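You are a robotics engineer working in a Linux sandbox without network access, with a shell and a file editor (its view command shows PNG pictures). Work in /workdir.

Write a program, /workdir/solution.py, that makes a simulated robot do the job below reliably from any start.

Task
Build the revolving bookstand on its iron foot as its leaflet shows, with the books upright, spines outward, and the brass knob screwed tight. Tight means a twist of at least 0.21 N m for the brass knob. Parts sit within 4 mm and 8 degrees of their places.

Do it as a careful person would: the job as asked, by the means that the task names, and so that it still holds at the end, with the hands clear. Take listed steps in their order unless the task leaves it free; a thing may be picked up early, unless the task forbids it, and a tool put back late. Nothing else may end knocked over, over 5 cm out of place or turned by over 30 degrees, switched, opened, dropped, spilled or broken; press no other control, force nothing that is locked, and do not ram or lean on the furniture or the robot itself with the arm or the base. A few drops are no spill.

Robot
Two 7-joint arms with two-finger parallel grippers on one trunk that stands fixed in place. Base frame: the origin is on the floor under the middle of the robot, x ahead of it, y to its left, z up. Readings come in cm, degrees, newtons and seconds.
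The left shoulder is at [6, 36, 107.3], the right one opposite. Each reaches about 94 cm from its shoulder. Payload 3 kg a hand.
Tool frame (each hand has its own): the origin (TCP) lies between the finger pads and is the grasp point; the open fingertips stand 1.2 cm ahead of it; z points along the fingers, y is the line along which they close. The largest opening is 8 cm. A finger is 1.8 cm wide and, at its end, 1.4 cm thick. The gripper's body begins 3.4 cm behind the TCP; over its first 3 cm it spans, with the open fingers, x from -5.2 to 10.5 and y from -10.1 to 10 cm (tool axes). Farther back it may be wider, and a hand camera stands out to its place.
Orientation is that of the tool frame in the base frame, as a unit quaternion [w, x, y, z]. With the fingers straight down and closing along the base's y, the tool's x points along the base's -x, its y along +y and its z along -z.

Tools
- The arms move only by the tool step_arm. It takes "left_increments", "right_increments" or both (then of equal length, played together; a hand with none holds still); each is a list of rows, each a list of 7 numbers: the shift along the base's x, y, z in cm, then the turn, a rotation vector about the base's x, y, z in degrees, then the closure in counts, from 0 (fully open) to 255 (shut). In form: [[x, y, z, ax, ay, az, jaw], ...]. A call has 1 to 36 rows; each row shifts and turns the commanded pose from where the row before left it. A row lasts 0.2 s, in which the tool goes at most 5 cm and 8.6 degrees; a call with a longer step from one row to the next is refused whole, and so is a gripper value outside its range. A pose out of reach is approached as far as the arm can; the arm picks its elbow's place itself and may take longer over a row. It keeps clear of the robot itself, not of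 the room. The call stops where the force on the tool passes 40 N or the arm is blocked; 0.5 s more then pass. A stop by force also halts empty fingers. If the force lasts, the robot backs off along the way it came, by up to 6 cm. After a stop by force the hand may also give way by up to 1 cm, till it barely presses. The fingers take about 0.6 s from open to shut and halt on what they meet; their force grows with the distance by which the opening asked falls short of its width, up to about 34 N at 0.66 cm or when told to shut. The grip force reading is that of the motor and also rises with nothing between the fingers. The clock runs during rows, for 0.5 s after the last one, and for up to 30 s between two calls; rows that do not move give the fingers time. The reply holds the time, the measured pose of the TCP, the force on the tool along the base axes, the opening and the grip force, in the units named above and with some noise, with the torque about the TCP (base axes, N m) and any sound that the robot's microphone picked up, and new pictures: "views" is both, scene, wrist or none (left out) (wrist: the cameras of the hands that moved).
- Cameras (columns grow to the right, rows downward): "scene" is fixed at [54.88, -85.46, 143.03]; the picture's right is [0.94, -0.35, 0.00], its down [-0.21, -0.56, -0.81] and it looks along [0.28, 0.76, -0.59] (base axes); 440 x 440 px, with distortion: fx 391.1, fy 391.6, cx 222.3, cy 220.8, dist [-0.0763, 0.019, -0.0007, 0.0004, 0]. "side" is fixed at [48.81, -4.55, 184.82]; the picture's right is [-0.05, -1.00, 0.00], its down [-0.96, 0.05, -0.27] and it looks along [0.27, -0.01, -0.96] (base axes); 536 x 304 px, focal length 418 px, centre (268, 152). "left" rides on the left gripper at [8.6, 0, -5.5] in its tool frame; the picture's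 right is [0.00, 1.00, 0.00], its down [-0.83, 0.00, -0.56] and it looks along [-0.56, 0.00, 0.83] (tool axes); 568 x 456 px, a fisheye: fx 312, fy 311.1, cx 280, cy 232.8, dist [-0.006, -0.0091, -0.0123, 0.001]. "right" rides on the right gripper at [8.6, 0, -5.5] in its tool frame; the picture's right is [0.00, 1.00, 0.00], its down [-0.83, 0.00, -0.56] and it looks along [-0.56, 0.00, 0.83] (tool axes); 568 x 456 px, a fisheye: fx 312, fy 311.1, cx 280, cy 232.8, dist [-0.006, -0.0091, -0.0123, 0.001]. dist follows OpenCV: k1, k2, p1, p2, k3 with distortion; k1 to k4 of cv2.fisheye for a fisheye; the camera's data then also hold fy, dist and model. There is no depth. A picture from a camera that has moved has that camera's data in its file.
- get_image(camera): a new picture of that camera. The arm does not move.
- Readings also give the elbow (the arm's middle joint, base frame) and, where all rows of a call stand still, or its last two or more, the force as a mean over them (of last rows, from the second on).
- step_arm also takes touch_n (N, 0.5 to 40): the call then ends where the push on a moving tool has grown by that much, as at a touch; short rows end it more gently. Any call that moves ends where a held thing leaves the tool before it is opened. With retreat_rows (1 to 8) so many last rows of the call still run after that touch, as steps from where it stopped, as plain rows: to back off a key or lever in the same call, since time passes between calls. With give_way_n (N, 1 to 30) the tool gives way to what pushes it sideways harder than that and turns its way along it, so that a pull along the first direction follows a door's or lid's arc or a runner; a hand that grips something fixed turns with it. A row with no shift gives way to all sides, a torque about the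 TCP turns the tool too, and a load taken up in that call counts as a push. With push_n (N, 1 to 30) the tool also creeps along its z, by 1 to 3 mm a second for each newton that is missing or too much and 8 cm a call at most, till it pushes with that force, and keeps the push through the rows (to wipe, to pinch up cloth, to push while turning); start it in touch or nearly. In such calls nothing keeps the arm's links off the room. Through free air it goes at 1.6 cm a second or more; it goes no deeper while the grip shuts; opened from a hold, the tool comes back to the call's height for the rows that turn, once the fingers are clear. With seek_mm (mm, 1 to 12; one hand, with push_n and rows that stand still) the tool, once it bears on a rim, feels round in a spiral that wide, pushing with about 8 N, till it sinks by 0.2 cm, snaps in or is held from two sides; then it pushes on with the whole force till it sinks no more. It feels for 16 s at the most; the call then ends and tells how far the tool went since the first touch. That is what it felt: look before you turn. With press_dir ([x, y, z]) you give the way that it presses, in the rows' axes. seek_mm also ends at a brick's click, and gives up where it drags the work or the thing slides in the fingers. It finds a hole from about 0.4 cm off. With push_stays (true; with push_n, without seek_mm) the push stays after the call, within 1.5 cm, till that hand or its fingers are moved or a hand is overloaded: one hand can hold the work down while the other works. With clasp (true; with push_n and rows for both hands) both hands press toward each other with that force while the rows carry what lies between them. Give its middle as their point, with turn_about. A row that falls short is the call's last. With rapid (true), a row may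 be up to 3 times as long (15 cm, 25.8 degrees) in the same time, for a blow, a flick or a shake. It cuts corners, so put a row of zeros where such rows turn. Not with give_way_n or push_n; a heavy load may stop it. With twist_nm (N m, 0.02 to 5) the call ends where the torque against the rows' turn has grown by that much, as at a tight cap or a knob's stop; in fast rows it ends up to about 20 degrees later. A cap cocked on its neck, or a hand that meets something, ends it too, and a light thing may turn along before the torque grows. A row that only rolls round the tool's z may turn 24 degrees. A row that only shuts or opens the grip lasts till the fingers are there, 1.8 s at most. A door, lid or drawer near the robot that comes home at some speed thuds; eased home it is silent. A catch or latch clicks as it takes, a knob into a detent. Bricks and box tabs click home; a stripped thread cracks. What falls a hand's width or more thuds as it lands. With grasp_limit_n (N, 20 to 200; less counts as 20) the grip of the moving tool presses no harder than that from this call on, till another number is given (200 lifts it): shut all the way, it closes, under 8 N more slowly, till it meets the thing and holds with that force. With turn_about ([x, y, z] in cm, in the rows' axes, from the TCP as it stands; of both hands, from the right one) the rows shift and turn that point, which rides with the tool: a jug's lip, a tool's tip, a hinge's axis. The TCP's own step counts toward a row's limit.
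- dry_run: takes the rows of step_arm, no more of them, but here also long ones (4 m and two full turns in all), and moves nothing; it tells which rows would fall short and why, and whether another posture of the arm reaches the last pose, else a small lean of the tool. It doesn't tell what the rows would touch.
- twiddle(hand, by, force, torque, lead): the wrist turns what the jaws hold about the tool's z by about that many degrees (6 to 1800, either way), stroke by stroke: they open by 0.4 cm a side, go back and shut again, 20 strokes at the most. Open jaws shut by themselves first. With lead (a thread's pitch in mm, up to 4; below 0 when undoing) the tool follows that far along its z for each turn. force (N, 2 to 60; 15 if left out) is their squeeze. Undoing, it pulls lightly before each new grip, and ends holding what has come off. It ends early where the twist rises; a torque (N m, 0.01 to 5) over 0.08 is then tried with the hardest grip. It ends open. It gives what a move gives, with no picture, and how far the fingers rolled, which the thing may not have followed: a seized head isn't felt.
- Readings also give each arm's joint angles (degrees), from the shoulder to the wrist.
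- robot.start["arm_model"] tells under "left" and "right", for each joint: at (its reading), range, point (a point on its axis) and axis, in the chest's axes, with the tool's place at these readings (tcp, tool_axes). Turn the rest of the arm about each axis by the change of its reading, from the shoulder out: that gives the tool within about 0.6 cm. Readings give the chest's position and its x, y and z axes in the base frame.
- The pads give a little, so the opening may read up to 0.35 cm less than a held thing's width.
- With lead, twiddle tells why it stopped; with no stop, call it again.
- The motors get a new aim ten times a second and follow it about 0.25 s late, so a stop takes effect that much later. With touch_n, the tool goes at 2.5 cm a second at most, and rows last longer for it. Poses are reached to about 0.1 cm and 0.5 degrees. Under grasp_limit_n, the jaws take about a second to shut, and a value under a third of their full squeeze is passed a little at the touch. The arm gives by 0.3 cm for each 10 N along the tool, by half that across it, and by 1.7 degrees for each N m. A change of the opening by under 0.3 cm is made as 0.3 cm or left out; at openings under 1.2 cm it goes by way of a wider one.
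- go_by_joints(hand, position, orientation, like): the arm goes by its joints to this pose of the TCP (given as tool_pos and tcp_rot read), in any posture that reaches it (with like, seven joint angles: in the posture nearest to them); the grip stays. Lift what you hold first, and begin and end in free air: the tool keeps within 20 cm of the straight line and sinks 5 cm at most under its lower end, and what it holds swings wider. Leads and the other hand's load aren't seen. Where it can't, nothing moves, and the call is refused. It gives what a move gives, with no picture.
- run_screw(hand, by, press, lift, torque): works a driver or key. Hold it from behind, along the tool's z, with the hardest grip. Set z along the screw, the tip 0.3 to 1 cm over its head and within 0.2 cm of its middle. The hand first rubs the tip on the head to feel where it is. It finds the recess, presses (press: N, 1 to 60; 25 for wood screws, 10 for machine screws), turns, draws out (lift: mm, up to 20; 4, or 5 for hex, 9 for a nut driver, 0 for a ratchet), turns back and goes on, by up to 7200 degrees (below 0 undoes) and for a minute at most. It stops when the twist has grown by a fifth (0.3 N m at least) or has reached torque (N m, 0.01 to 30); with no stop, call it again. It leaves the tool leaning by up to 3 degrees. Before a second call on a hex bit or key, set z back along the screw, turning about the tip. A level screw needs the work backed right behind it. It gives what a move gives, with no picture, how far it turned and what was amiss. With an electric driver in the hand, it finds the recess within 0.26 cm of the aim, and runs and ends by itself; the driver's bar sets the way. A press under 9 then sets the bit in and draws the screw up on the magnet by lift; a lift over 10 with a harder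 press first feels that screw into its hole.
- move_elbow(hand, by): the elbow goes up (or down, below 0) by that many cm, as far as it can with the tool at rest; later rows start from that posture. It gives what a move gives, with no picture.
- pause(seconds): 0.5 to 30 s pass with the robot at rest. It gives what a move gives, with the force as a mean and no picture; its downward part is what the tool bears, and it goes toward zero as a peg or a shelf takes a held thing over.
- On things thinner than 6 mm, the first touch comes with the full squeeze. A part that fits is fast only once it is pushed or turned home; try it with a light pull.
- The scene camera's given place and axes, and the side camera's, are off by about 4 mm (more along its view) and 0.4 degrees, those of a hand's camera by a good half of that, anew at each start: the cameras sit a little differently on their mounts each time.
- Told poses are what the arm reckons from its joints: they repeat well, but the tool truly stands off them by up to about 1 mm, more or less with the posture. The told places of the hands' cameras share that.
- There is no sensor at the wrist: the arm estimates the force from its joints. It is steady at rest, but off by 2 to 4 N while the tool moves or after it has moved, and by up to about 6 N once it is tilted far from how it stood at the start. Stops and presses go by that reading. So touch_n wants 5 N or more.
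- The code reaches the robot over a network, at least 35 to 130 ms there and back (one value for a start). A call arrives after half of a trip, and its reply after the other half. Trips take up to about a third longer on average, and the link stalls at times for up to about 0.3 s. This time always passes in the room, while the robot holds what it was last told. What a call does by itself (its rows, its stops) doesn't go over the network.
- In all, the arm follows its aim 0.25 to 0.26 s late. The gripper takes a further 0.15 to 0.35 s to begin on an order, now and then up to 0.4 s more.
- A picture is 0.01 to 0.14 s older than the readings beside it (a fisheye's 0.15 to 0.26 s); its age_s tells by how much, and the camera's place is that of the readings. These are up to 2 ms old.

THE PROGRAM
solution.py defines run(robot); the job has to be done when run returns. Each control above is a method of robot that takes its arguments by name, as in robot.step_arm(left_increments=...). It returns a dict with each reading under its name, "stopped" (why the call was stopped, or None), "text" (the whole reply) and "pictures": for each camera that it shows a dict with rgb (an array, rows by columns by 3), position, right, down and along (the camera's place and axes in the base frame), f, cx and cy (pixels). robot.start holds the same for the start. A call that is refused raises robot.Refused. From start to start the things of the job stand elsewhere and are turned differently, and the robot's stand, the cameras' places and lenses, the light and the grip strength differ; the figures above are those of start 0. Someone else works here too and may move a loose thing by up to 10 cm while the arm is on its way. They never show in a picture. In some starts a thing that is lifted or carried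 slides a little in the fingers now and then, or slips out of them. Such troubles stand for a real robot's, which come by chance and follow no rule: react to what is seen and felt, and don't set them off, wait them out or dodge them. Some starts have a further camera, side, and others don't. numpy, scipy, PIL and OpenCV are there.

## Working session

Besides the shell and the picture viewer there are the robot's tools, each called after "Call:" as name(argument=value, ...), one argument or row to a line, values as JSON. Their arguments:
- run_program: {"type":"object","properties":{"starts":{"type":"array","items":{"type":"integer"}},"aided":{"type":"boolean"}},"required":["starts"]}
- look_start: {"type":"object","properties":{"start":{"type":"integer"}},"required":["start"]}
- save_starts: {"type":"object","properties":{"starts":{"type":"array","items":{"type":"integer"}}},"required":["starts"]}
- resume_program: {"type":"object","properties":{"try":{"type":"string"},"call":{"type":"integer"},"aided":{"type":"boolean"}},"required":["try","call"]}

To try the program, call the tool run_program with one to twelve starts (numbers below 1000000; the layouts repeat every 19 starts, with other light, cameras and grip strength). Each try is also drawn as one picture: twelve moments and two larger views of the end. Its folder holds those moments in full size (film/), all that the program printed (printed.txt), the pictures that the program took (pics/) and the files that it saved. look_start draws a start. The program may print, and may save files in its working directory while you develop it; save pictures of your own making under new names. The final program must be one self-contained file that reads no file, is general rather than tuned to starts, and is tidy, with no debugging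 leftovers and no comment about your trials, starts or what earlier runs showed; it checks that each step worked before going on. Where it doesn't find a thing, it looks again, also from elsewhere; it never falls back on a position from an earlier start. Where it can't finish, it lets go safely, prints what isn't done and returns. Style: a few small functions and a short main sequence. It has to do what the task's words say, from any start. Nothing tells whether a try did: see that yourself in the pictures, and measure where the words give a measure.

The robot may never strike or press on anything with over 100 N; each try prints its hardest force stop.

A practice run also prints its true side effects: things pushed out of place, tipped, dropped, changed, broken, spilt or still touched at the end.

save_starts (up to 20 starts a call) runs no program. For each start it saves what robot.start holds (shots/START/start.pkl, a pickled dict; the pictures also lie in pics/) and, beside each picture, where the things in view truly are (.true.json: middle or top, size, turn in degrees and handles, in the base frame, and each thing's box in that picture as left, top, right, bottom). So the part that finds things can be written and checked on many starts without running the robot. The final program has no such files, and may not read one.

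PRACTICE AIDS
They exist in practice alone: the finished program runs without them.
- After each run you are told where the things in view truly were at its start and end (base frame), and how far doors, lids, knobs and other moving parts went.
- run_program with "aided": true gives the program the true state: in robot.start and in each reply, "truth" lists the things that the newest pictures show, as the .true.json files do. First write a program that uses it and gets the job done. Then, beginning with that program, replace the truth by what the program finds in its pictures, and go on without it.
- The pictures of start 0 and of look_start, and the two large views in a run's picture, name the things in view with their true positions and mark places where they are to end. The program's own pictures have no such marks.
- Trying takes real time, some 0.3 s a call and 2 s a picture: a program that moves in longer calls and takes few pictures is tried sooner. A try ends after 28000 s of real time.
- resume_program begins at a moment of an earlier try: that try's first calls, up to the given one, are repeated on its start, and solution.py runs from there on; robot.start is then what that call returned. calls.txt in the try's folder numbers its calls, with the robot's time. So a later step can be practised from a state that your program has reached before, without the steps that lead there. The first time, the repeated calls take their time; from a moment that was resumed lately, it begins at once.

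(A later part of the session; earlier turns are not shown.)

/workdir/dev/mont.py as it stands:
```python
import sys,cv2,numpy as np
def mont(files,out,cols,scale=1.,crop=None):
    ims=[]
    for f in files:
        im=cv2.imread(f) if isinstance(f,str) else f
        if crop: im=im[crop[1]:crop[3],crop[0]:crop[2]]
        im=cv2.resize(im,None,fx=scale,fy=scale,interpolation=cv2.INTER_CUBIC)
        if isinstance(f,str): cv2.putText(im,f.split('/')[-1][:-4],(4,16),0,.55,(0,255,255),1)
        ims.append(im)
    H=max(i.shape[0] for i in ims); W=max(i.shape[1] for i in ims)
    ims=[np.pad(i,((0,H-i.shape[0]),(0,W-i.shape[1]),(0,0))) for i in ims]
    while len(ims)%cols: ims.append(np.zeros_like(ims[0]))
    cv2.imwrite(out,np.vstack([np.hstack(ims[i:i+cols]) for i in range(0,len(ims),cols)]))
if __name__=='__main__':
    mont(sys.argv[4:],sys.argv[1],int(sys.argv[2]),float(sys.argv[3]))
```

```bash
cd /workdir && cat src/h_bench.py src/i_hands.py
```

```text
# ---------------------------------------------------------------- the leaflet

# A part's place on the shelf (the shelf's own: on the foot), where it comes in from, and how deep it sinks.
Place = collections.namedtuple("Place", "kind colour pose entry depth")
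STEPS = [[Place("shelf", None, shift(z=2), (0, 0, 3.9), 3.1)],
         [Place("divider", None, bay @ shift(4.475, 1.095, 0.4), (1.2, 0, 1.8), 1.0) for bay in QUARTERS],
         [Place("post", None, bay @ shift(6.6, -6.6, 0.5), (0.9, -0.9, 1.7), 0.9) for bay in QUARTERS],
         *[[Place("book", colour, QUARTERS[COLOURS.index(colour)] @ shift(4.45, side, 1.4), (5, 0, 0.3), 0)]
           for colour in ("blue", "red", "green", "yellow") for side in (-1.08, -4.2)],
         [Place("top", None, shift(z=10), (0, 0, 4.2), 2.0)],
         [Place("knob", None, shift(z=12.17), (0, 0, 2.2), 1.25)]]
PLACES = [place for step in STEPS for place in step]
STICKING_OUT = shift(x=1.7)
SWEEP_RADIUS = 11.3

VIEWPOINTS = {"left": [(62, 24, 0), (67, 6, 0), (73, 8, -90), (77, -3, -180), (80, 20, -180), (71, 26, -100)],
              "right": [(64, -37, 0), (69, -19, 0), (75, -17, 90), (75, -15, 180), (82, -33, 180), (69, -39, 100)]}


# ---------------------------------------------------------------- the bench

class Bench:
    """What the robot knows of the parts, and how it learns more."""

    def __init__(self, robot):
        self.robot, self.arms = robot, [Arm(robot, side) for side in ("left", "right")]
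        self.parts, self.ghosts, self.surveyed, self.tight = [], [], False, False
        self.setbacks, self.random = 0, np.random.default_rng(1)

    def all(self, *kinds):
        return [part for part in self.parts if part.kind in kinds]

    def one(self, kind):
        if not self.all(kind):
            raise Trouble(f"can't find the {kind}")
        return self.all(kind)[0]

    def luck(self, size):
        """Noise for the planner, so that it doesn't repeat what has just failed."""
        return self.random.uniform(0, min(1.5 * self.setbacks, 12), size)

    # ------------------------------------------------------------ the stand

    def base(self, place):
        return self.one("foot" if place.kind == "shelf" else "shelf")

    def occupant(self, place):
        if not self.all("foot" if place.kind == "shelf" else "shelf"):
            return None
        pose, parts = self.base(place).pose @ place.pose, self.all(place.kind)
        if place.kind == "shelf":
            return next((part for part in parts if (np.abs(part.pose - pose)[:3, 3] < (2, 2, 0.5)).all()), None)
        return next((part for part in parts if part.colour == place.colour and part.is_at(pose, 0.38, 7)), None)

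    def placed(self):
        return [part for part in map(self.occupant, PLACES) if part]

    def riders(self):
        """The parts that rest on the shelf, and the foot under it."""
        if not self.occupant(PLACES[0]):
            return []
        back = inverse(self.one("shelf").pose)
        stand = np.array([[(0, 0, 9), (8, 8, 7.5)], [(0, 0, 0.5), (2, 2, 1)]])
        held = [arm.load for arm in self.arms]
        return [part for part in self.parts if part.kind != "shelf" and part not in held
                and inside(carry_points(back, part.middle()[None]), stand)]

    @contextlib.contextmanager
    def moving_shelf(self):
        """What rests on the shelf goes along with what is done to its pose meanwhile."""
        shelf, riders = self.one("shelf"), self.riders()
        before = shelf.pose
        try:
            yield shelf
        finally:
            for part in riders:
                part.pose = shelf.pose @ inverse(before) @ part.pose

    @contextlib.contextmanager
    def turned(self, angle):
        """Think of the stand as turned by the angle for a while."""
        poses = [part.pose for part in self.parts]
        with self.moving_shelf() as shelf:
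            shelf.pose = shelf.pose @ turn(z=angle)
        yield
        for part, pose in zip(self.parts, poses):
            part.pose = pose

    def follow_shelf(self, views, spread=()):
        with self.moving_shelf() as shelf:
            refit(shelf, [shelf.pose @ turn(z=angle) for angle in (0, *spread)], views, self.parts)
        return shelf.support

    def name_bays(self):
        """Of the shelf's four like poses, take the one that has the most books in their bays."""
        shelf, counts = self.one("shelf"), []
        poses = shelf.pose @ QUARTERS
        for shelf.pose in poses:
            counts.append(len(self.placed()))
        shelf.pose = poses[np.argmax(counts)]

    # ------------------------------------------------------------ moving about

    def relief(self, without=(), margin=0.25, site=None):
        """The relief of the parts, and of the finished stand if its site is given."""
        parts = self.parts if site is None else [*self.parts, Part("stand", shift(*site, MAT))]
        clouds = [part.cloud() for part in parts if part not in without and part.kind != "table"]
        return Relief(clouds or [np.zeros((1, 3))], margin)

    def park(self, arm):
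        home = hand_pose(48, 48 * arm.sign, 105)
        if length(arm.aim[:3, 3] - home[:3, 3]) > 2:
            arm.go(*plan_route(arm, home, self.relief(margin=1)))

    def travel(self, arm, end, alone=True):
        """Bring the hand to end, gently where it comes down among the parts."""
        for other in self.arms:
            if alone and other is not arm:
                self.park(other)
        rise, across = plan_route(arm, end, self.relief([arm.load], 0.75))
        near = shift(z=min(across[-1, 2, 3] - end[2, 3], 3)) @ end
        arm.go(rise, across, near, stride=2.6 if arm.load else 3.8)
        if near[2, 3] > end[2, 3] + 0.05:
            arm.go(end, touch_n=10)

    # ------------------------------------------------------------ looking

    def tour(self, scatter):
        """Pictures of the whole bench, from viewpoints that are scattered by so much."""
        views = []
        for arm in self.arms:
            self.park(arm)
        for arm in self.arms:
            arm.jaw = 0
            for viewpoint in VIEWPOINTS[arm.side]:
                x, y, yaw = viewpoint + scatter * self.random.uniform((-6, -7, -20), (1, 7, 20))
                pose = hand_pose(x, y, 100, yaw, -15)
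                if arm.reaches(pose):
                    arm.go(pose)
                    views.append(arm.view())
            self.park(arm)
        return views

    def survey(self):
        """Look over the bench till all the parts are found."""
        views = []
        for scatter in (self.setbacks > 1, 1, 1):
            views += self.tour(scatter)
            if self.recognise(views):
                break
        self.surveyed = True

    def recognise(self, views):
        for view in views:
            view.explain([])
        if not self.all("shelf"):
            self.parts += [part for part in calibrate(views) if not any(map(part.overlaps, self.parts))]
        elif self.occupant(PLACES[0]):
            self.follow_shelf(views, range(-42, 45, 6))
        search = Search(views, self.ghosts)
        if self.occupant(PLACES[0]):
            covered = [part for part in self.placed() if part.kind != "knob"] if self.occupant(PLACES[-2]) else []
            search.found = [self.one("foot"), *covered]
        search.consider([part for part in self.parts if part not in search.found], self.parts, LIKELY)
        self.parts = search.found
        for kind in filter(search.missing, ("divider rack", "post rack")):
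            search.seek_rack(kind)
        search.seek(standing, ("shelf", "top", "foot", "mat", "table"), LIKELY)
        search.consider([part for part in self.expected() if search.missing(part.kind)], self.parts, LIKELY)
        for stances in (standing, lying, leaning):
            search.seek(stances, COUNTS)
        search.consider([], [], POSSIBLE)
        for book in self.all("book"):
            read_book(book, views, self.parts)
        if self.all("book") and self.all("shelf"):
            name_colours(self.all("book"))
            self.name_bays()
        return not any(map(search.missing, COUNTS))

    def expected(self):
        """Parts as they would stand in the racks and on the stand."""
        parts = [part for rack in self.all("divider rack", "post rack") for part in rack_parts(rack)]
        for place in PLACES:
            if self.all("foot") and self.all("shelf"):
                parts += [Part(place.kind, self.base(place).pose @ place.pose @ shift(z=lift))
                          for lift in (0, place.depth) if place.depth or not lift]
        return [part for part in parts if not any(map(part.overlaps, self.parts))]

    def confirm(self, arm, part, play=RESTING):
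        """Look at a part from where the hand is, and correct its pose."""
        view = arm.view()
        if part in self.riders():
            self.follow_shelf([view])
        before = part.pose
        with self.moving_shelf() if part.kind == "shelf" else contextlib.nullcontext():
            refit(part, [before], [view], self.parts, play)
            if part.support < SURE:
                guesses = [nudged(before, np.r_[x, y, 0, 0, 0, 0]) for x in (0, -0.4, 0.4) for y in (0, -0.4, 0.4)]
                refit(part, guesses, [view], self.parts, play)
        if part.support < POSSIBLE and part.seen > 6:
            self.ghosts.append(Part(part.kind, before))
            raise Trouble(f"the {part} isn't where it was expected")
        return view


# ---------------------------------------------------------------- handling

IN_HAND = (0.1, 0.03, 0.06, 0.3, 1, 0.5)
SLID = (0.5, 0.03, 0.5, 0.3, 8, 0.5)
ROCKING = (0.05, 0.05, 0.1, 3, 3, 2)


def pick(bench, plan):
    """Take hold of the part, after a last look. Tells whether it was still as the plan had it."""
    arm, part, before, colour = plan.arm, plan.part, plan.part.pose, plan.part.colour
    relief = bench.relief([part])
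    arm.grip(plan.width + GAP)
    bench.travel(arm, raised(part.pose @ plan.grasp[None], plan.width, relief)[0][0] @ BACKED)
    view = bench.confirm(arm, part)
    if part.kind == "book":
        read_book(part, [view], bench.parts)
        name_colours(bench.all("book"))
    if part.colour != colour or not part.is_at(before, 1, 10):
        return False
    hand = raised(part.pose @ plan.grasp[None], plan.width, relief)[0][0]
    arm.move(hand @ BACKED, hand, touch_n=8)
    if length(arm.pose[:3, 3] - hand[:3, 3]) > 0.45:
        raise Trouble(f"the fingers met something on their way to the {part}")
    arm.grip(0)
    if not -0.5 < arm.opening - plan.width < 0.3:
        raise Trouble(f"the fingers missed the {part}")
    arm.load, arm.hold, arm.source = part, inverse(arm.pose) @ part.pose, part.pose
    return True


def look_at_load(bench, arm):
    """Find out how the load sits in the fingers."""
    view, part = arm.view(), arm.load
    before = part.pose
    refit(part, [before], [view], bench.parts, IN_HAND, arm.pose)
    if part.support < SURE:
        slid = Part(part.kind, before)
        refit(slid, [arm.pose @ shift(z=down) @ turn(y=swing) @ arm.hold for down in (0, 0.4, 0.8) for swing in (0, -5, 5)],
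              [view], [other for other in bench.parts if other is not part], SLID, arm.pose)
        if slid.support > part.support + 0.1:
            part.pose = slid.pose
    arm.hold = inverse(arm.pose) @ part.pose
    return view


def carry(bench, arm, pose):
    """Lift the load clear, and take it to the pose."""
    arm.go(nudged(arm.aim, np.r_[1.7 * (arm.load.pose[:3, 2] if tilt_of(arm.load.pose) < 15 else UP), 0, 0, 0]), stride=1)
    look_at_load(bench, arm)
    bench.travel(arm, pose @ inverse(arm.hold))


def release(arm):
    """Open the fingers a little and back off."""
    width, arm.load = arm.opening, None
    arm.grip(width + GAP)
    arm.go(arm.aim @ BACKED, stride=1.5)


def set_down(bench, arm, pose):
    """Lower the load, which hangs just above the pose, till it rests, and let go."""
    part = arm.load
    look_at_load(bench, arm)
    hand = pose @ inverse(arm.hold)
    arm.move(shift(z=0.8) @ hand, touch_n=8)
    arm.move(shift(z=-0.1) @ hand, stride=0.3, touch_n=8)
    release(arm)
    part.pose = part.shape.resting(shift(z=-pose[2, 3]) @ pose, carry_points(pose, part.shape.cloud)[:, 2].min())
    bench.confirm(arm, part)


def steer(arm, pose):
    """Bring the load's lower end to the pose, as closely as the sticking joints allow."""
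    arm.aim = arm.pose
    arm.move(pose @ inverse(arm.hold), touch_n=8)
    for _ in range(3):
        error = (pose - arm.load.pose)[:2, 3]
        if length(error) > 0.03 and not arm.stopped:
            arm.move(shift(*0.6 * error) @ arm.aim)


def sight(bench, arm, base):
    """Look at the load and at what it goes on in one picture, so that the camera's errors cancel."""
    view = look_at_load(bench, arm)
    if base.kind == "shelf" and bench.follow_shelf([view]) < SURE and base.seen > 25:
        if bench.follow_shelf([view], range(-12, 13, 3)) < LIKELY:
            raise Trouble("the stand isn't where it was")


def height_over(bench, arm, base, seat):
    """How far the load stands above its seat. The shelf rocks if the load bears on it."""
    rocked, view = Part(base.kind, base.pose), arm.view()
    if arm.load.kind in ("divider", "post"):
        fit([rocked], [view], [part for part in bench.parts if part is not base], ROCKING)
    return (inverse(rocked.pose @ seat) @ arm.load.pose)[2, 3], view


def insert(bench, arm, place, seat):
    """Lower the load into its seat, which is given in the frame of the part below. After a miss,
    look again and try a little to the side."""
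    part, base = arm.load, bench.base(place)
    sight(bench, arm, base)
    arm.go(base.pose @ seat @ shift(z=place.entry[2] - 0.4) @ inverse(arm.hold), touch_n=8)
    for attempt in range(14):
        aside = shift(*0.035 * np.sqrt(attempt // 2) * ROUND[9 * attempt % 24] * (3 if part.kind in ("shelf", "knob") else 1))
        sight(bench, arm, base)
        if part.kind == "top":
            arm.move(base.pose @ seat @ shift(z=place.depth + 0.5) @ inverse(arm.hold), touch_n=6)
        steer(arm, aside @ base.pose @ seat @ shift(z=place.depth + 0.15))
        arm.move(shift(z=-place.depth - 0.15) @ arm.aim, stride=0.3, touch_n=6)
        height, view = height_over(bench, arm, base, seat)
        if height < 0.3 or (part.kind == "knob" and height < place.depth - 0.2):
            return
        arm.move(shift(z=(base.pose @ seat)[2, 3] + place.depth + 0.5 - part.pose[2, 3]) @ arm.aim)
    raise Trouble(f"the {part} doesn't go into its place")


def slide_in(bench, arm, place, seat):
    """Slide the held book into its bay as far as there is room for the fingers."""
    shelf = bench.one("shelf")
    sight(bench, arm, shelf)
    steer(arm, shelf.pose @ seat @ shift(*place.entry))
    arm.go(shelf.pose @ seat @ shift(z=0.25) @ inverse(arm.hold), stride=0.6, touch_n=7)
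    arm.move(shelf.pose @ seat @ shift(z=-0.02) @ inverse(arm.hold), stride=0.2, touch_n=7)


def push_home(bench, book, place):
    """Push a book that sticks out of its bay in by the spine, with the fingers shut."""
    shelf = bench.one("shelf")
    for lean in (15, 30, 5):
        tip = hand_pose(3.65 + 0.1 * np.sin(np.radians(lean)), 0, 5.5, 180, lean)
        hands = shelf.pose @ place.pose @ np.array([shift(x) @ tip for x in (0, 4.3)])
        arms = [arm for arm in bench.arms if arm.reaches(hands).all()]
        if arms:
            break
    else:
        return turn_stand(bench, 60)
    arm = min(arms, key=lambda arm: length(arm.aim[:3, 3] - hands[0, :3, 3]))
    out = (inverse(shelf.pose @ place.pose) @ book.pose)[0, 3]
    arm.grip(0.6)
    bench.travel(arm, shelf.pose @ place.pose @ shift(out + 0.9) @ tip)
    arm.move(shelf.pose @ place.pose @ tip, stride=0.4, touch_n=7)
    arm.go(shelf.pose @ place.pose @ shift(1.5) @ tip, shelf.pose @ place.pose @ shift(1.5, 0, 4) @ tip, stride=1.5)
    book.pose = shelf.pose @ place.pose
    bench.confirm(arm, book)


def turn_stand(bench, angle):
    """Turn the stand by its tenon."""
    shelf = bench.one("shelf")
    grasps = QUARTERS @ hand_pose(0, 0, 11.4)
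    plans = [Plan(abs(roll - np.mean(arm.roll_range)) + 5 * span, shelf, arm, grasp, 1.76)
             for arm in bench.arms for grasp in grasps
             if arm.reaches(shelf.pose @ np.array([turn(z=share * angle) for share in (0, 0.25, 0.5, 0.75, 1)]) @ grasp).all()
             for span, _, roll in [arm.posture(shelf.pose @ turn(z=angle / 2) @ grasp)]]
    if not plans:
        raise Trouble("the stand is out of reach")
    plan = min(plans, key=lambda plan: plan.cost)
    arm = plan.arm
    if pick(bench, plan):
        with bench.moving_shelf():
            arm.move([arm.aim @ turn(z=-share * angle) for share in (0.5, 1)])
            release(arm)
    if bench.follow_shelf([arm.view()], (-6, -3, 3, 6)) < POSSIBLE:
        raise Trouble("the stand didn't turn as meant")


def steady_stand(bench, arm):
    """Put the open fingers against an edge of the top plate, so that the stand can't turn."""
    hands = bench.one("top").pose @ QUARTERS @ hand_pose(-9.15, 0, 0.2, 0, 76)
    bearing = unit(hands[:, :2, 3] - arm.shoulder[:2])
    hand = hands[np.argmax(dot(hands[:, :2, 2], bearing) + 2 * arm.reaches(hands) - 0.3 * arm.sign * hands[:, 1, 2])]
    arm.grip(8)
    bench.travel(arm, hand @ shift(z=-5), alone=False)
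    arm.move(hand, stride=1, touch_n=7)


def screw_on(bench, arm, place, seat):
    """Start the held knob on its thread and run it down till it is tight."""
    knob, shelf, helper = arm.load, bench.one("shelf"), next(other for other in bench.arms if other is not arm)
    turns = [angle for angle in range(-330, 331, 15) if arm.reaches(arm.aim @ turn(z=angle))]
    wound = max(turns, key=lambda angle: arm.coordinates(arm.aim @ turn(z=angle))[5])
    arm.go(arm.aim @ turn(z=wound))
    seat = inverse(shelf.pose) @ knob.pose @ shift(z=-place.entry[2])
    seat = shift(z=place.pose[2, 3]) @ turn(z=yaw_of(seat))
    steady_stand(bench, helper)
    insert(bench, arm, place, seat)
    arm.move([arm.aim @ turn(z=angle) for angle in (100, 200, 290)], push_n=4, twist_nm=0.3)
    arm.aim, arm.load = arm.pose, None
    for _ in range(4):
        arm.read(bench.robot.twiddle(hand=arm.side, by=1080, lead=1.25, torque=0.28))
        if "rose to the torque" in (arm.stopped or ""):
            break
    arm.aim, knob.pose = arm.pose, arm.pose @ arm.hold
    bench.tight = "rose to the torque" in (arm.stopped or "")
    release(arm)
    helper.go(helper.aim @ shift(z=-5), stride=1.5)
    bench.surveyed = False
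```

```bash
cd /workdir && cat src/j_job.py dev/log.py dev/rep.py dev/lg.sh dev/build.sh dev/sub.py
```

```text
# ---------------------------------------------------------------- the job

def free_spots(bench, part, site):
    """Places on the mat with the most room round them, away from the stand and the table's edge."""
    others = bench.relief([part], 0.25).heights
    free = (np.abs(others - MAT) < 0.2) & (length(GRID - site) > SWEEP_RADIUS) & (GRID[..., 0] > 57.5)
    room, spots = np.minimum(CELL * ndimage.distance_transform_edt(free), 7.5), []
    worth = np.where(room > 3, room - 0.04 * length(GRID - part.pose[:2, 3]) - 0.1 * np.abs(GRID[..., 0] - 68), -np.inf)
    while len(spots) < 6 and np.isfinite(worth).any():
        spots.append(GRID[np.unravel_index(worth.argmax(), CELLS)])
        worth[length(GRID - spots[-1]) < 6] = -np.inf
    return spots


def stations(bench, part, site, upright_only=False):
    """Goals on free spots of the mat, one for each way the part can rest there."""
    shape, relief, roomy = part.shape, bench.relief([part], site=site), bench.relief([part], 1)
    sides = [] if part.kind == "post" else [np.eye(4)]
    if part.kind == "post" or (not upright_only and tilt_of(part.pose) > 20):
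        sides += {"book": [turn(x=90), turn(x=-90), turn(y=90), turn(y=-90)], "divider": [turn(x=90)],
                  "post": [turn(x=90)], "knob": [turn(x=90)]}.get(part.kind, [])
    goals = []
    for spot, side, yaw in itertools.product(free_spots(bench, part, site), sides, spins(30)):
        pose = shape.resting(yaw @ side)
        pose[:2, 3] = spot - pose[:2, 2] * shape.height / 2
        if roomy.clearance(pose[None], shape.sparse) > -0.15 and not in_the_way(Part(part.kind, pose), site[None]):
            goals.append(Goal(pose[None], 1.2 * UP, relief, 0.05 * length(spot - part.pose[:2, 3])))
    return goals


def seats(bench, places):
    """Goals for the places."""
    base, kind, goals = bench.base(places[0]), places[0].kind, []
    relief = bench.relief(bench.all(kind) if COUNTS[kind] == 1 else ())
    for place in places:
        pose = base.pose @ place.pose @ (STICKING_OUT if kind == "book" else np.eye(4))
        entry = np.round(pose[:3, :3] @ place.entry, 1)
        if kind != "book" or relief.clearance(shift(*entry) @ pose[None], 1.2 * SHAPES[kind].sparse) > 0.1:
            goals.append(Goal(pose @ spins(15, 90 if kind == "shelf" else 1), entry, relief, 0, place))
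    return goals


def covered(bench, part):
    """Whether the shelf hangs over some of the part."""
    if part.kind == "shelf" or not bench.occupant(PLACES[0]):
        return False
    points = carry_points(inverse(bench.one("shelf").pose) @ part.pose, part.shape.sparse)
    return inside(points, np.array([[(0, 0, -2), (7.8, 7.8, 2)]])).any()


def best_plan(bench, parts, find_goals, angles=(0,), site=None):
    """The best plan for any of the parts, with the stand first turned by one of the angles. With
    the stand's site given, a plan may go by way of stations."""
    plans = []
    for angle in sorted(angles, key=abs):
        effort = (4 + abs(angle) / 45) * bool(angle)
        if any(plan.cost < effort + (2 if site is None else 25) for plan in plans):
            break
        with bench.turned(angle):
            goals = find_goals()
            for part in parts:
                plan = goals and plan_move(bench.arms, part, bench.relief([part]), goals,
                                           [] if site is None else stations(bench, part, site), bench.luck)
                if plan:
                    plans.append(plan._replace(cost=plan.cost + effort + 30 * covered(bench, part), spin=angle))
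    return min(plans, key=lambda plan: plan.cost, default=None)


def follow(bench, plan):
    """Do what the plan says next: turn the stand, or move the part."""
    arm, goal, place = plan.arm, plan.goal, plan.goal.place
    if plan.spin:
        return turn_stand(bench, plan.spin)
    if not place:
        if pick(bench, plan):
            carry(bench, arm, shift(*goal.entry) @ plan.pose)
            set_down(bench, arm, plan.pose)
        return
    base = bench.base(place)
    seat = inverse(base.pose) @ plan.pose
    if place.kind in ("shelf", "top"):
        bench.travel(arm, shift(z=6) @ plan.pose @ plan.grasp)
        bench.confirm(arm, base)
    if not pick(bench, plan):
        return
    carry(bench, arm, shift(*goal.entry) @ base.pose @ seat)
    if place.kind == "knob":
        return screw_on(bench, arm, place, seat)
    (slide_in if place.kind == "book" else insert)(bench, arm, place, seat)
    release(arm)
    plan.part.pose = base.pose @ seat
    bench.confirm(arm, plan.part)


def put_aside(bench, parts, site):
    """Move one of the parts to a free spot. Tells whether that could be done."""
    for part in parts:
        goals = stations(bench, part, site, upright_only=True)
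        plan = best_plan(bench, [part], lambda: goals) or best_plan(bench, [part], lambda: goals, site=site)
        if plan:
            follow(bench, plan)
            return True
    return False


def distances_from(part, sites, above):
    """How near the part's points above that height come to each site."""
    points = carry_points(part.pose, part.shape.sparse)
    points = points[points[:, 2] > above, :2]
    return spatial.cKDTree(points).query(sites)[0] if len(points) else np.full(len(sites), np.inf)


def in_the_way(part, sites):
    """At which sites the part would keep the foot from standing or the shelf from turning."""
    under = distances_from(part, sites, MAT + 0.1) < (8.3 if part.kind == "top" else 6.7)
    return under if part.kind == "shelf" else under | (distances_from(part, sites, MAT + 1.7) < SWEEP_RADIUS)


def shut_in(bench, parts, site):
    """Those of the parts that the finished stand would keep the hands from."""
    relief = bench.relief([part for part in bench.parts if part.kind not in FIXTURES], site=site)
    return [part for part in parts if part.kind != "shelf" and length(part.middle()[:2] - site) < 24
            and np.isinf(Options(bench.arms, part.kind, [Goal(part.pose[None], UP, relief)], True).costs).all()]


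def choose_site(bench):
    """Where the stand is built: within reach of both arms, and with the least to be moved."""
    foot, mat = bench.one("foot"), bench.one("mat")
    sites = np.r_[foot.pose[None, :2, 3], GRID[::4, ::4].reshape(-1, 2)]
    moved = length(sites - sites[0])
    near, far = np.sort([length(sites - arm.shoulder[:2]) for arm in bench.arms], 0)
    costs = 5 * (moved > 0) + 0.4 * moved + 40 * np.maximum(near - 79.3 + 0.5 * (moved > 0), 0) + 2 * np.maximum(far - 84, 0)
    costs += 5 * np.maximum(66 - sites[:, 0], 0) + 100 * (np.abs(sites - mat.pose[:2, 3]) > (10, 34)).any(1)
    for part in bench.parts:
        if part not in (foot, mat):
            costs += {"book": 6, "knob": 6, "top": 20, "shelf": 30}.get(part.kind, 100) * in_the_way(part, sites)
    return sites[costs.argmin()]


def sticking_out(bench, place):
    """The book that stands in the mouth of this place, if any."""
    pose = bench.one("shelf").pose @ place.pose
    return next((book for book in bench.all("book") for out in np.arange(0.3, 3.1, 0.2)
                 if book.colour == place.colour and book.is_at(pose @ shift(out), 0.45, 10)), None)


def advance(bench, places):
    """Do the next thing that brings a part to one of these places."""
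    kind, colour, foot = places[0].kind, places[0].colour, bench.one("foot")
    if kind == "book" and sticking_out(bench, places[0]):
        return push_home(bench, sticking_out(bench, places[0]), places[0])
    site = choose_site(bench) if kind == "shelf" else foot.pose[:2, 3]
    placed = bench.placed()
    loose = [part for part in bench.parts if part.kind not in (*FIXTURES, "foot") and part not in placed]
    parts = [part for part in loose if (part.kind, part.colour) == (kind, colour)]
    if not parts:
        raise Trouble(f"can't find a {colour or 'loose'} {kind}")
    strays = [part for part in loose if in_the_way(part, site[None])] + shut_in(bench, loose, site)
    if strays and put_aside(bench, strays, site):
        return
    if length(site - foot.pose[:2, 3]) > 0.5:
        plan = best_plan(bench, [foot], lambda: [Goal(shift(*site, MAT)[None], 1.2 * UP, bench.relief([foot]))])
    else:
        task = bench, parts, lambda: seats(bench, places), [0] if kind == "shelf" else range(-165, 181, 15)
        plan = best_plan(*task) or best_plan(*task, site)
    if plan:
        return follow(bench, plan)
    neighbours = sorted((part for part in loose if part not in parts and part.kind == "book"),
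                        key=lambda part: length(part.middle() - parts[0].middle()))
    bench.setbacks += 1
    if not put_aside(bench, [part for part in neighbours if length(part.middle() - parts[0].middle()) < 14], site):
        raise Trouble(f"no way to take the {parts[0]} to its place")


def let_go(bench):
    """Put back what a hand still holds, and draw both hands clear."""
    for arm in bench.arms:
        try:
            if arm.load:
                source = arm.source
                carry(bench, arm, shift(z=1.8) @ source)
                arm.move(source @ inverse(arm.hold), stride=0.4, touch_n=7)
        except Trouble:
            if arm.load:
                arm.move(shift(z=MAT - arm.load.cloud()[:, 2].min()) @ arm.aim, touch_n=7)
        arm.load = None
        arm.grip(min(arm.opening + GAP, 8))
        if arm.aim[2, 3] < 98:
            arm.move(arm.aim @ BACKED, stride=1.5)
            arm.move(shift(z=100 - arm.aim[2, 3]) @ arm.aim)


def open_places(bench):
    """The empty places of the first step that isn't done."""
    for step in STEPS:
        places = [place for place in step if not bench.occupant(place)]
        if places:
            return places
    return []


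def run(robot):
    bench = Bench(robot)
    for _ in range(200):
        try:
            if not bench.surveyed:
                bench.survey()
            places = open_places(bench)
            if not places or bench.setbacks > 12:
                break
            count = len(bench.placed())
            advance(bench, places)
            if len(bench.placed()) > count:
                bench.setbacks, bench.ghosts = 0, []
        except Trouble as trouble:
            print(trouble)
            if isinstance(trouble, Slip):
                bench.parts.remove(trouble.part)
            let_go(bench)
            bench.surveyed, bench.setbacks = False, bench.setbacks + 1
    for arm in bench.arms:
        bench.park(arm)
    undone = [f"{place.colour or ''} {place.kind}".strip() for place in PLACES if not bench.occupant(place)]
    print("Not in place: " + ", ".join(undone) if undone else "Done." if bench.tight else "The knob isn't tight.")


# ======== DEV LOGGING ========
import pickle as _pk, traceback as _tb, time as _time, sys as _sys
np.set_printoptions(precision=2, suppress=True, linewidth=200)
_L = open("log.txt", "w"); _S = {"t": 0, "call": 0, "pic": 0, "depth": 0, "bench": None, "snaps": [], "truth": []}
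def _log(*a):
    _L.write("%4.0f c%d %s%s\n" % (_S["t"], _S["call"], " " * _S["depth"], " ".join(map(str, a)))); _L.flush()
def _pp(p):
    return "[%.2f %.2f %.2f y%.1f t%.1f]" % (*p[:3, 3], yaw_of(p) if p[2, 2] > -.5 else yaw_of(p @ FINGERS_DOWN), min(tilt_of(p), 180 - tilt_of(p)))
def _snap(tag, view=None):
    b = _S["bench"]
    _S["snaps"].append(dict(tag=tag, call=_S["call"], pic=_S["pic"], t=_S["t"], parts=[(q.kind, q.pose, q.colour, q.support, q.misfits.copy()) for q in b.parts], truth=_S["truth"],
        arms={a.side: dict(mount=a.mount, pose=a.pose, opening=a.opening, hold=a.hold, load=b.parts.index(a.load) if a.load in b.parts else None) for a in b.arms}))
class _Robot:
    def __init__(s, r):
        s.r, s.Refused, s.start = r, r.Refused, dict(r.start)
        if "_ARM_MODEL" in globals(): s.start.setdefault("arm_model", _ARM_MODEL)
    def __getattr__(s, name):
        def call(**k):
            rep = getattr(s.r, name)(**k); _S["call"] += 1
            _S["t"] = rep.get("time", _S["t"]) or _S["t"]
            if rep.get("truth"): _S["truth"] = rep["truth"]
            if name == "get_image":
                _S["pic"] += 1; _S.setdefault("pics", []).append(dict(call=_S["call"], side=k["camera"], hand={a.side: (a.pose, a.opening) for a in _S["bench"].arms}[k["camera"]]))
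            elif name == "step_arm":
                side = "left" if "left_increments" in k else "right"
                heard = [l for l in rep["text"].split("\n") if "heard" in l]
                heard += [l[l.index("row"):] for l in rep["text"].split("\n") if "out of reach" in l]
                if rep["stopped"] or heard or _S.get("verbose"): _log("  *", side[0], len(k[side + "_increments"]), (rep["stopped"] or "").split("; the commanded")[0].replace("the force on the tool changed by as much as was asked","TOUCH").replace("stopped in ",""), *heard, rep[side + "_tool_pos"], "F", rep[side + "_ft_force"], "o", rep[side + "_opening"])
            else:
                _log("  *", name, k, rep["stopped"], [l for l in rep["text"].split("\n") if "heard" in l or "roll" in l])
            return rep
        return call
def _wrap(owner, name, before=None, after=None):
    f = getattr(owner, name) if owner else globals()[name]
    def g(*a, **k):
        if before: _log(name, before(*a, **k))
        _S["depth"] += 1
        try: r = f(*a, **k)
        except Trouble as e:
            if before and not getattr(e, "logged", 0): e.logged = 1; _log("!!", name, e)
            raise
        finally: _S["depth"] -= 1
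        if after: _log(" ->", name, after(r, *a, **k)); _snap(name)
        return r
    setattr(owner, name, g) if owner else globals().__setitem__(name, g)
def _truth(q):
    T = _S["truth"]; T = T["things"] if isinstance(T, dict) else T
    c = [x for x in T if q.kind in x["name"]]
    if not c: return ""
    x = min(c, key=lambda x: length(q.middle() - x["centre"])); d = q.middle() - x["centre"]
    return "T%s" % d if length(d) < 3 else ""
def _desc(q): return "%s %s s%.2f/%.0f %s" % (q, _pp(q.pose), q.support, q.seen, _truth(q))
def _hold(arm):
    if not arm.load: return ""
    return "dhold %s" % np.round(np.r_[(arm.hold - _S["hold0"])[:3, 3], step_between(_S["hold0"], arm.hold)[3:]], 2)
def _rel(bench, arm, base):
    places = [p for p in PLACES if p.kind == arm.load.kind]
    r = min((inverse(base.pose @ p.pose) @ arm.load.pose for p in places), key=lambda r: length(r[:2, 3]))
    return "rel %s" % _pp(r)
def _pick_after(r, bench, plan):
    _S["hold0"] = plan.arm.hold
    return "%s o%.2f %s" % (r, plan.arm.opening, _pp(plan.arm.pose))
_wrap(None, "follow", lambda b, p: "%s %s %s cost %.1f %s -> %s" % (p.arm.side, p.part, "SPIN %d" % p.spin if p.spin else "PLACE" if p.goal.place else "ASIDE", p.cost, _pp(p.part.pose), _pp(p.pose)))
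_wrap(None, "pick", lambda b, p: "w%.1f" % p.width, _pick_after)
_wrap(None, "look_at_load", None, lambda r, b, a: "s%.2f/%.0f %s" % (a.load.support, a.load.seen, _hold(a)))
_wrap(None, "sight", None, lambda r, b, a, base: "%s | %s" % (_desc(base), _rel(b, a, base)))
_wrap(None, "steer", None, lambda r, a, pose: "err %s" % step_between(a.load.pose, pose))
if "height_over" in globals(): _wrap(None, "height_over", None, lambda r, b, a, base, seat: "%.2f F%s" % (r[0], a.force))
for _n in ("insert", "slide_in", "push_home", "turn_stand", "screw_on", "set_down", "let_go", "steady_stand"):
    if _n in globals(): _wrap(None, _n, lambda *a, **k: "")
_wrap(Bench, "confirm", None, lambda r, b, a, q, *p: _desc(q))
_wrap(Bench, "recognise", lambda b, v: "%d views" % len(v), lambda r, b, v: "%s placed %d; weak/tilted: %s" % (r, len(b.placed()), "; ".join(_desc(q) for q in b.parts if q.support < SURE - .05 or 2 < tilt_of(q.pose) < 178)))
_init = Bench.__init__
def _binit(self, robot): _init(self, robot); _S["bench"] = self
Bench.__init__ = _binit
_run = run
def run(robot):
    t0 = _time.process_time()
    try: (globals().get("dev_run") or _run)(_Robot(robot))
    except BaseException: _log(_tb.format_exc()); raise
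    finally:
        _log("END cpu %.0f pics %d" % (_time.process_time() - t0, _S["pic"]))
        if _S["bench"]: _snap("end")
        _pk.dump(dict(snaps=_S["snaps"], pics=_S.get("pics")), open("state.pkl", "wb"))
"""replay helpers: R=Run('023'); R.view(call); R.bench(call)"""
from off import *
class Run:
    def __init__(s,name):
        s.dir=glob.glob(f'/workdir/runs/{name}*')[0]; d=pickle.load(open(s.dir+'/state.pkl','rb')); s.snaps,s.pics=d['snaps'],d['pics']
    def snap(s,call): return [x for x in s.snaps if x['call']<=call][-1]
    def bench(s,call):
        x=s.snap(call); B=Bench(FakeRobot)
        for k,p,c,sup,m in x['parts']:
            q=Part(k,p); q.colour,q.support,q.misfits=c,sup,m.copy(); B.parts.append(q)
        for a in B.arms:
            d=x['arms'][a.side]; a.mount,a.pose,a.aim,a.opening,a.hold=d['mount'],d['pose'],d['pose'],d['opening'],d['hold']; a.load=None if d['load'] is None else B.parts[d['load']]
        return B
    def view(s,call,B):
        p=next(p for p in s.pics if p['call']==call); a=next(a for a in B.arms if a.side==p['side']); a.pose,a.opening=p['hand']
        F=sorted((f for f in glob.glob(s.dir+'/pics/*.png') if '/000_' not in f),key=lambda f:int(os.path.basename(f).split('_')[0]))
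        f=F[len(F)-len(s.pics)+[q['call'] for q in s.pics].index(call)]; assert p['side'] in f
        return View(loadpic(f),a)
    def offset(s): return 0
    def calls(s,a,b): return [p['call'] for p in s.pics if a<=p['call']<=b]
def tile(ims,cols):
    ims=[i for i in ims if i is not None]; h=max(i.shape[0] for i in ims); w=max(i.shape[1] for i in ims)
    ims=[np.pad(i,((0,h-i.shape[0]),(0,w-i.shape[1]),(0,0))) for i in ims]+[np.zeros((h,w,3),np.uint8)]*(-len(ims)%cols)
    return np.vstack([np.hstack(ims[i:i+cols]) for i in range(0,len(ims),cols)])
if __name__=='__main__':
    R=Run(sys.argv[1]); ims=[]; kinds=sys.argv[2].split(',')
    for c in map(int,sys.argv[3:]):
        B=R.bench(c); v=R.view(c,B); parts=[q for q in B.parts if q.kind in kinds or ('load' in kinds and q is v.arm.load) or ('all' in kinds and q.kind not in('table','mat'))]
        im=overlay(v,parts,B.parts,568,whole=True) if 'zoom' not in kinds else overlay(v,parts,B.parts,500)
        if im is not None: cv2.putText(im,str(c),(5,20),0,.7,(0,255,255),2); ims.append(im)
    cv2.imwrite('/workdir/v/a.png',tile(ims,2 if len(ims)<5 else 3))
#!/bin/sh
# usage: lg.sh run [pattern-exclude]  -> compact log
sed 's/the force on the tool changed by as much as was asked; the commanded pose now lies on the row.s line, as far along as the tool got/TOUCH/; s/stopped in //; s/ ([a-z]* hand)://; s/  */ /g' $(ls -d /workdir/runs/$1* | head -1)/log.txt | cut -c1-${W:-200}
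#!/bin/sh
# usage: dev/build.sh out [extra files]
out=$1; shift; cd /workdir; cat src/[a-z]_*.py "$@" > $out
def sub(path,old,new):
    path='/workdir/src/'+path+'.py' if '.' not in path else path
    s=open(path).read(); assert s.count(old)==1,(path,s.count(old),old); open(path,'w').write(s.replace(old,new))
def cut(path,a,b,new):
    path='/workdir/src/'+path+'.py' if '.' not in path else path
    s=open(path).read(); i=s.index(a); j=s.index(b,i+1) if b else len(s); open(path,'w').write(s[:i]+new+s[j:])
```

```bash
cd /workdir && cat dev/off.py dev/x1.py && W=220 sh dev/lg.sh 026_start19 | grep -n -i "post" | head -20; ls runs/027_start19 runs/027_start19/pics | head -80
```

```text
"""offline helpers"""
import sys,os,glob,json,pickle,subprocess,time
sys.path.insert(0,'/workdir/dev')
subprocess.run(['/workdir/dev/build.sh','/tmp/lib_%d.py'%os.getpid()]); exec(compile(open('/tmp/lib_%d.py'%os.getpid()).read(),'/tmp/lib_%d.py'%os.getpid(),'exec'))
from cam import loadpic
from mont import mont
np.set_printoptions(precision=2,suppress=True,linewidth=160)
class FakeRobot:
    start=pickle.load(open('/workdir/shots/0/start.pkl','rb'))
def _camtool():
    p=FakeRobot.start['pictures']['left']; a=Arm(FakeRobot,'left'); return inverse(a.pose)@View(p,a).told
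CAMTOOL=_camtool()
def loadviews(files,opening=8,arms=None):
    arms=arms or {s:Arm(FakeRobot,s) for s in('left','right')}; V=[]
    for f in files:
        a=arms['left' if 'left' in os.path.basename(f) else 'right']; p=loadpic(f); a.opening=opening
        v=View(p,a); v.hand=v.told@inverse(CAMTOOL); v.file=f; V.append(v)
    return V,arms
def survey_files(n): return [f for f in sorted(glob.glob(f'/workdir/runs/0[12][90]_start{38+n%19}/pics/*.png')) if '/000_' not in f]
def truth(n):
    T={}
    for f in glob.glob(f'/workdir/shots/{n%19}/pics/*.true.json'):
        t=json.load(open(f)); t=t['things'] if isinstance(t,dict) else t
        for x in t: T[(x['name'],tuple(x['centre']))]=x
    return list(T.values())
def overlay(view,parts,scene=(),size=400,whole=False):
    uv=[view.project(carry_points(parts[i].pose,p)) for i,v,p,t,w in visible_edges(parts,[view],scene)]
    if not uv and not whole: return None
    uv=np.vstack(uv) if uv else np.zeros((0,2))
    if whole: k=size/568; A=np.array([[k,0,0],[0,k,0]]); dim=(size,int(456*k))
    else:
        c=(uv.min(0)+uv.max(0))/2; h=max(25,(uv.max(0)-uv.min(0)).max()/2+10); k=size/2/h; A=np.array([[k,0,size/2-k*c[0]],[0,k,size/2-k*c[1]]]); dim=(size,size)
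    im=cv2.warpAffine((255*(view.rgb[:,:,::-1]/255.)**.75).astype(np.uint8),A,dim,flags=cv2.INTER_CUBIC)
    for u in uv@A[:,:2].T+A[:,2]: cv2.circle(im,(int(u[0]*16),int(u[1]*16)),14,(0,255,0),-1,cv2.LINE_AA,4)
    return im


def dev_run(robot):
    B = Bench(robot); L, R = B.arms
    B.survey()
    def cam_at(arm, eye, yaw, pitch=56):
        h = hand_pose(0, 0, 0, yaw, pitch); return shift(*(np.array(eye) - carry_points(h, np.array([[8.6, 0, -5.5]]))[0])) @ h
    k = B.one("knob").middle()
    R.go(hand_pose(48, -30, 96, 0, 30))
    for d, yaw, p in ((15, 0, 50), (14, 35, 45), (13, -35, 40)):
        el = np.radians(56 - p); eye = k + d * np.r_[-np.cos(np.radians(yaw)) * np.cos(el), -np.sin(np.radians(yaw)) * np.cos(el), np.sin(el)]
        h = cam_at(R, eye, yaw, p)
        R.move(shift(z=8) @ h, h, touch_n=12); R.view(); R.move(shift(z=8) @ R.aim); _snap("knob")
    R.move(hand_pose(50, -30, 98))
    post = min(B.all("post"), key=lambda q: q.pose[0, 3])
    plan = Plan(0, post, R, inverse(post.pose) @ hand_pose(*post.pose[:3, 3] + (0, 0, 9.0)), 1.2)
    pick(B, plan)
    for dz in (0.0, 1.0, 1.0, 2.0):
        R.go(shift(z=dz) @ R.aim); R.view(); _snap("lift")
    R.go(shift(z=12) @ R.aim, hand_pose(64, -12, 103)); R.view(); _snap("held")
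    for eye in ((64, 2, 95), (64, 4, 98), (64, 1, 93.5)):
        L.move(cam_at(L, eye, -90)); L.view(); _snap("side")
    R.go(hand_pose(64, -12, 103, 90)); L.view(); R.view(); _snap("side")
    L.move(shift(y=15) @ L.aim)
82: 298 c166 follow right post PLACE cost 0.0 [77.81 -41.98 75.39 y77.5 t0.0] -> [64.61 -4.37 77.25 y151.2 t0.0]
84: 308 c170 -> confirm post [77.79 -41.93 75.39 y92.0 t0.0] s0.60/24 T[-0.01 0.07 -0.01]
158: 394 c273 !! insert the post doesn't go into its place
162: 457 c308 -> recognise True placed 5; weak/tilted: knob [55.86 -27.64 74.46 y-92.9 t17.0] s0.51/180 ; post [81.67 -43.48 75.09 y8.5 t5.2] s0.68/80 T[-0.02 0.04 -0.03]; post [99.46 -51.80 74.76 y7.6 t4.5] s0.32/65 
163: 457 c308 follow right post PLACE cost 1.7 [73.43 -42.05 75.37 y108.5 t0.0] -> [64.88 -4.72 77.31 y-176.9 t0.1]
165: 479 c312 -> confirm post [73.40 -42.00 75.38 y110.3 t0.0] s0.53/24 T[ 0. -0. -0.02]
241: 567 c418 !! insert the post doesn't go into its place
247: 626 c452 follow right post ASIDE cost 23.4 [72.55 -57.24 74.64 y90.7 t90.0] -> [67.32 -27.60 75.50 y-120.0 t90.0]
249: 652 c456 -> confirm post [72.53 -57.55 74.64 y90.4 t90.0] s0.49/28 
250: 656 c458 !! pick the fingers missed the post
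254: 706 c487 follow right post ASIDE cost 24.9 [72.77 -57.99 73.57 y95.5 t80.7] -> [65.60 -29.32 75.50 y-150.0 t90.0]
256: 734 c491 -> confirm post [72.71 -58.11 73.57 y93.4 t80.7] s0.30/28 
257: 738 c493 !! pick the fingers missed the post
261: 791 c524 follow right post ASIDE cost 27.0 [72.73 -57.72 73.57 y92.4 t80.7] -> [67.32 -27.60 75.50 y-120.0 t90.0]
263: 819 c528 -> confirm post [72.72 -57.62 73.57 y91.4 t80.7] s0.45/28 
264: 823 c530 !! pick the fingers missed the post
268: 875 c561 follow right post ASIDE cost 26.9 [72.77 -57.95 73.57 y95.1 t80.7] -> [67.32 -27.60 75.50 y-120.0 t90.0]
270: 902 c565 -> confirm post [72.75 -58.08 73.57 y93.4 t80.7] s0.36/28 
271: 906 c567 !! pick the fingers missed the post
275: 957 c598 follow right post ASIDE cost 28.5 [72.74 -57.85 73.56 y93.8 t80.7] -> [65.60 -29.32 75.50 y-150.0 t90.0]
runs/027_start19:
calls.txt
film
film.png
log.txt
pics
printed.txt
solution.py
state.pkl

runs/027_start19/pics:
000_left.json
000_left.png
000_right.json
000_right.png
000_scene.json
000_scene.png
000_side.json
000_side.png
006_left.json
006_left.png
008_left.json
008_left.png
011_left.json
011_left.png
013_left.json
013_left.png
016_left.json
016_left.png
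018_left.json
018_left.png
022_right.json
022_right.png
024_right.json
024_right.png
027_right.json
027_right.png
029_right.json
029_right.png
032_right.json
032_right.png
034_right.json
034_right.png
043_right.json
043_right.png
047_right.json
047_right.png
051_right.json
051_right.png
060_right.json
060_right.png
065_right.json
065_right.png
067_right.json
067_right.png
069_right.json
069_right.png
071_right.json
071_right.png
074_right.json
074_right.png
076_left.json
076_left.png
078_left.json
078_left.png
080_left.json
080_left.png
083_left.json
083_left.png
084_right.json
084_right.png
```

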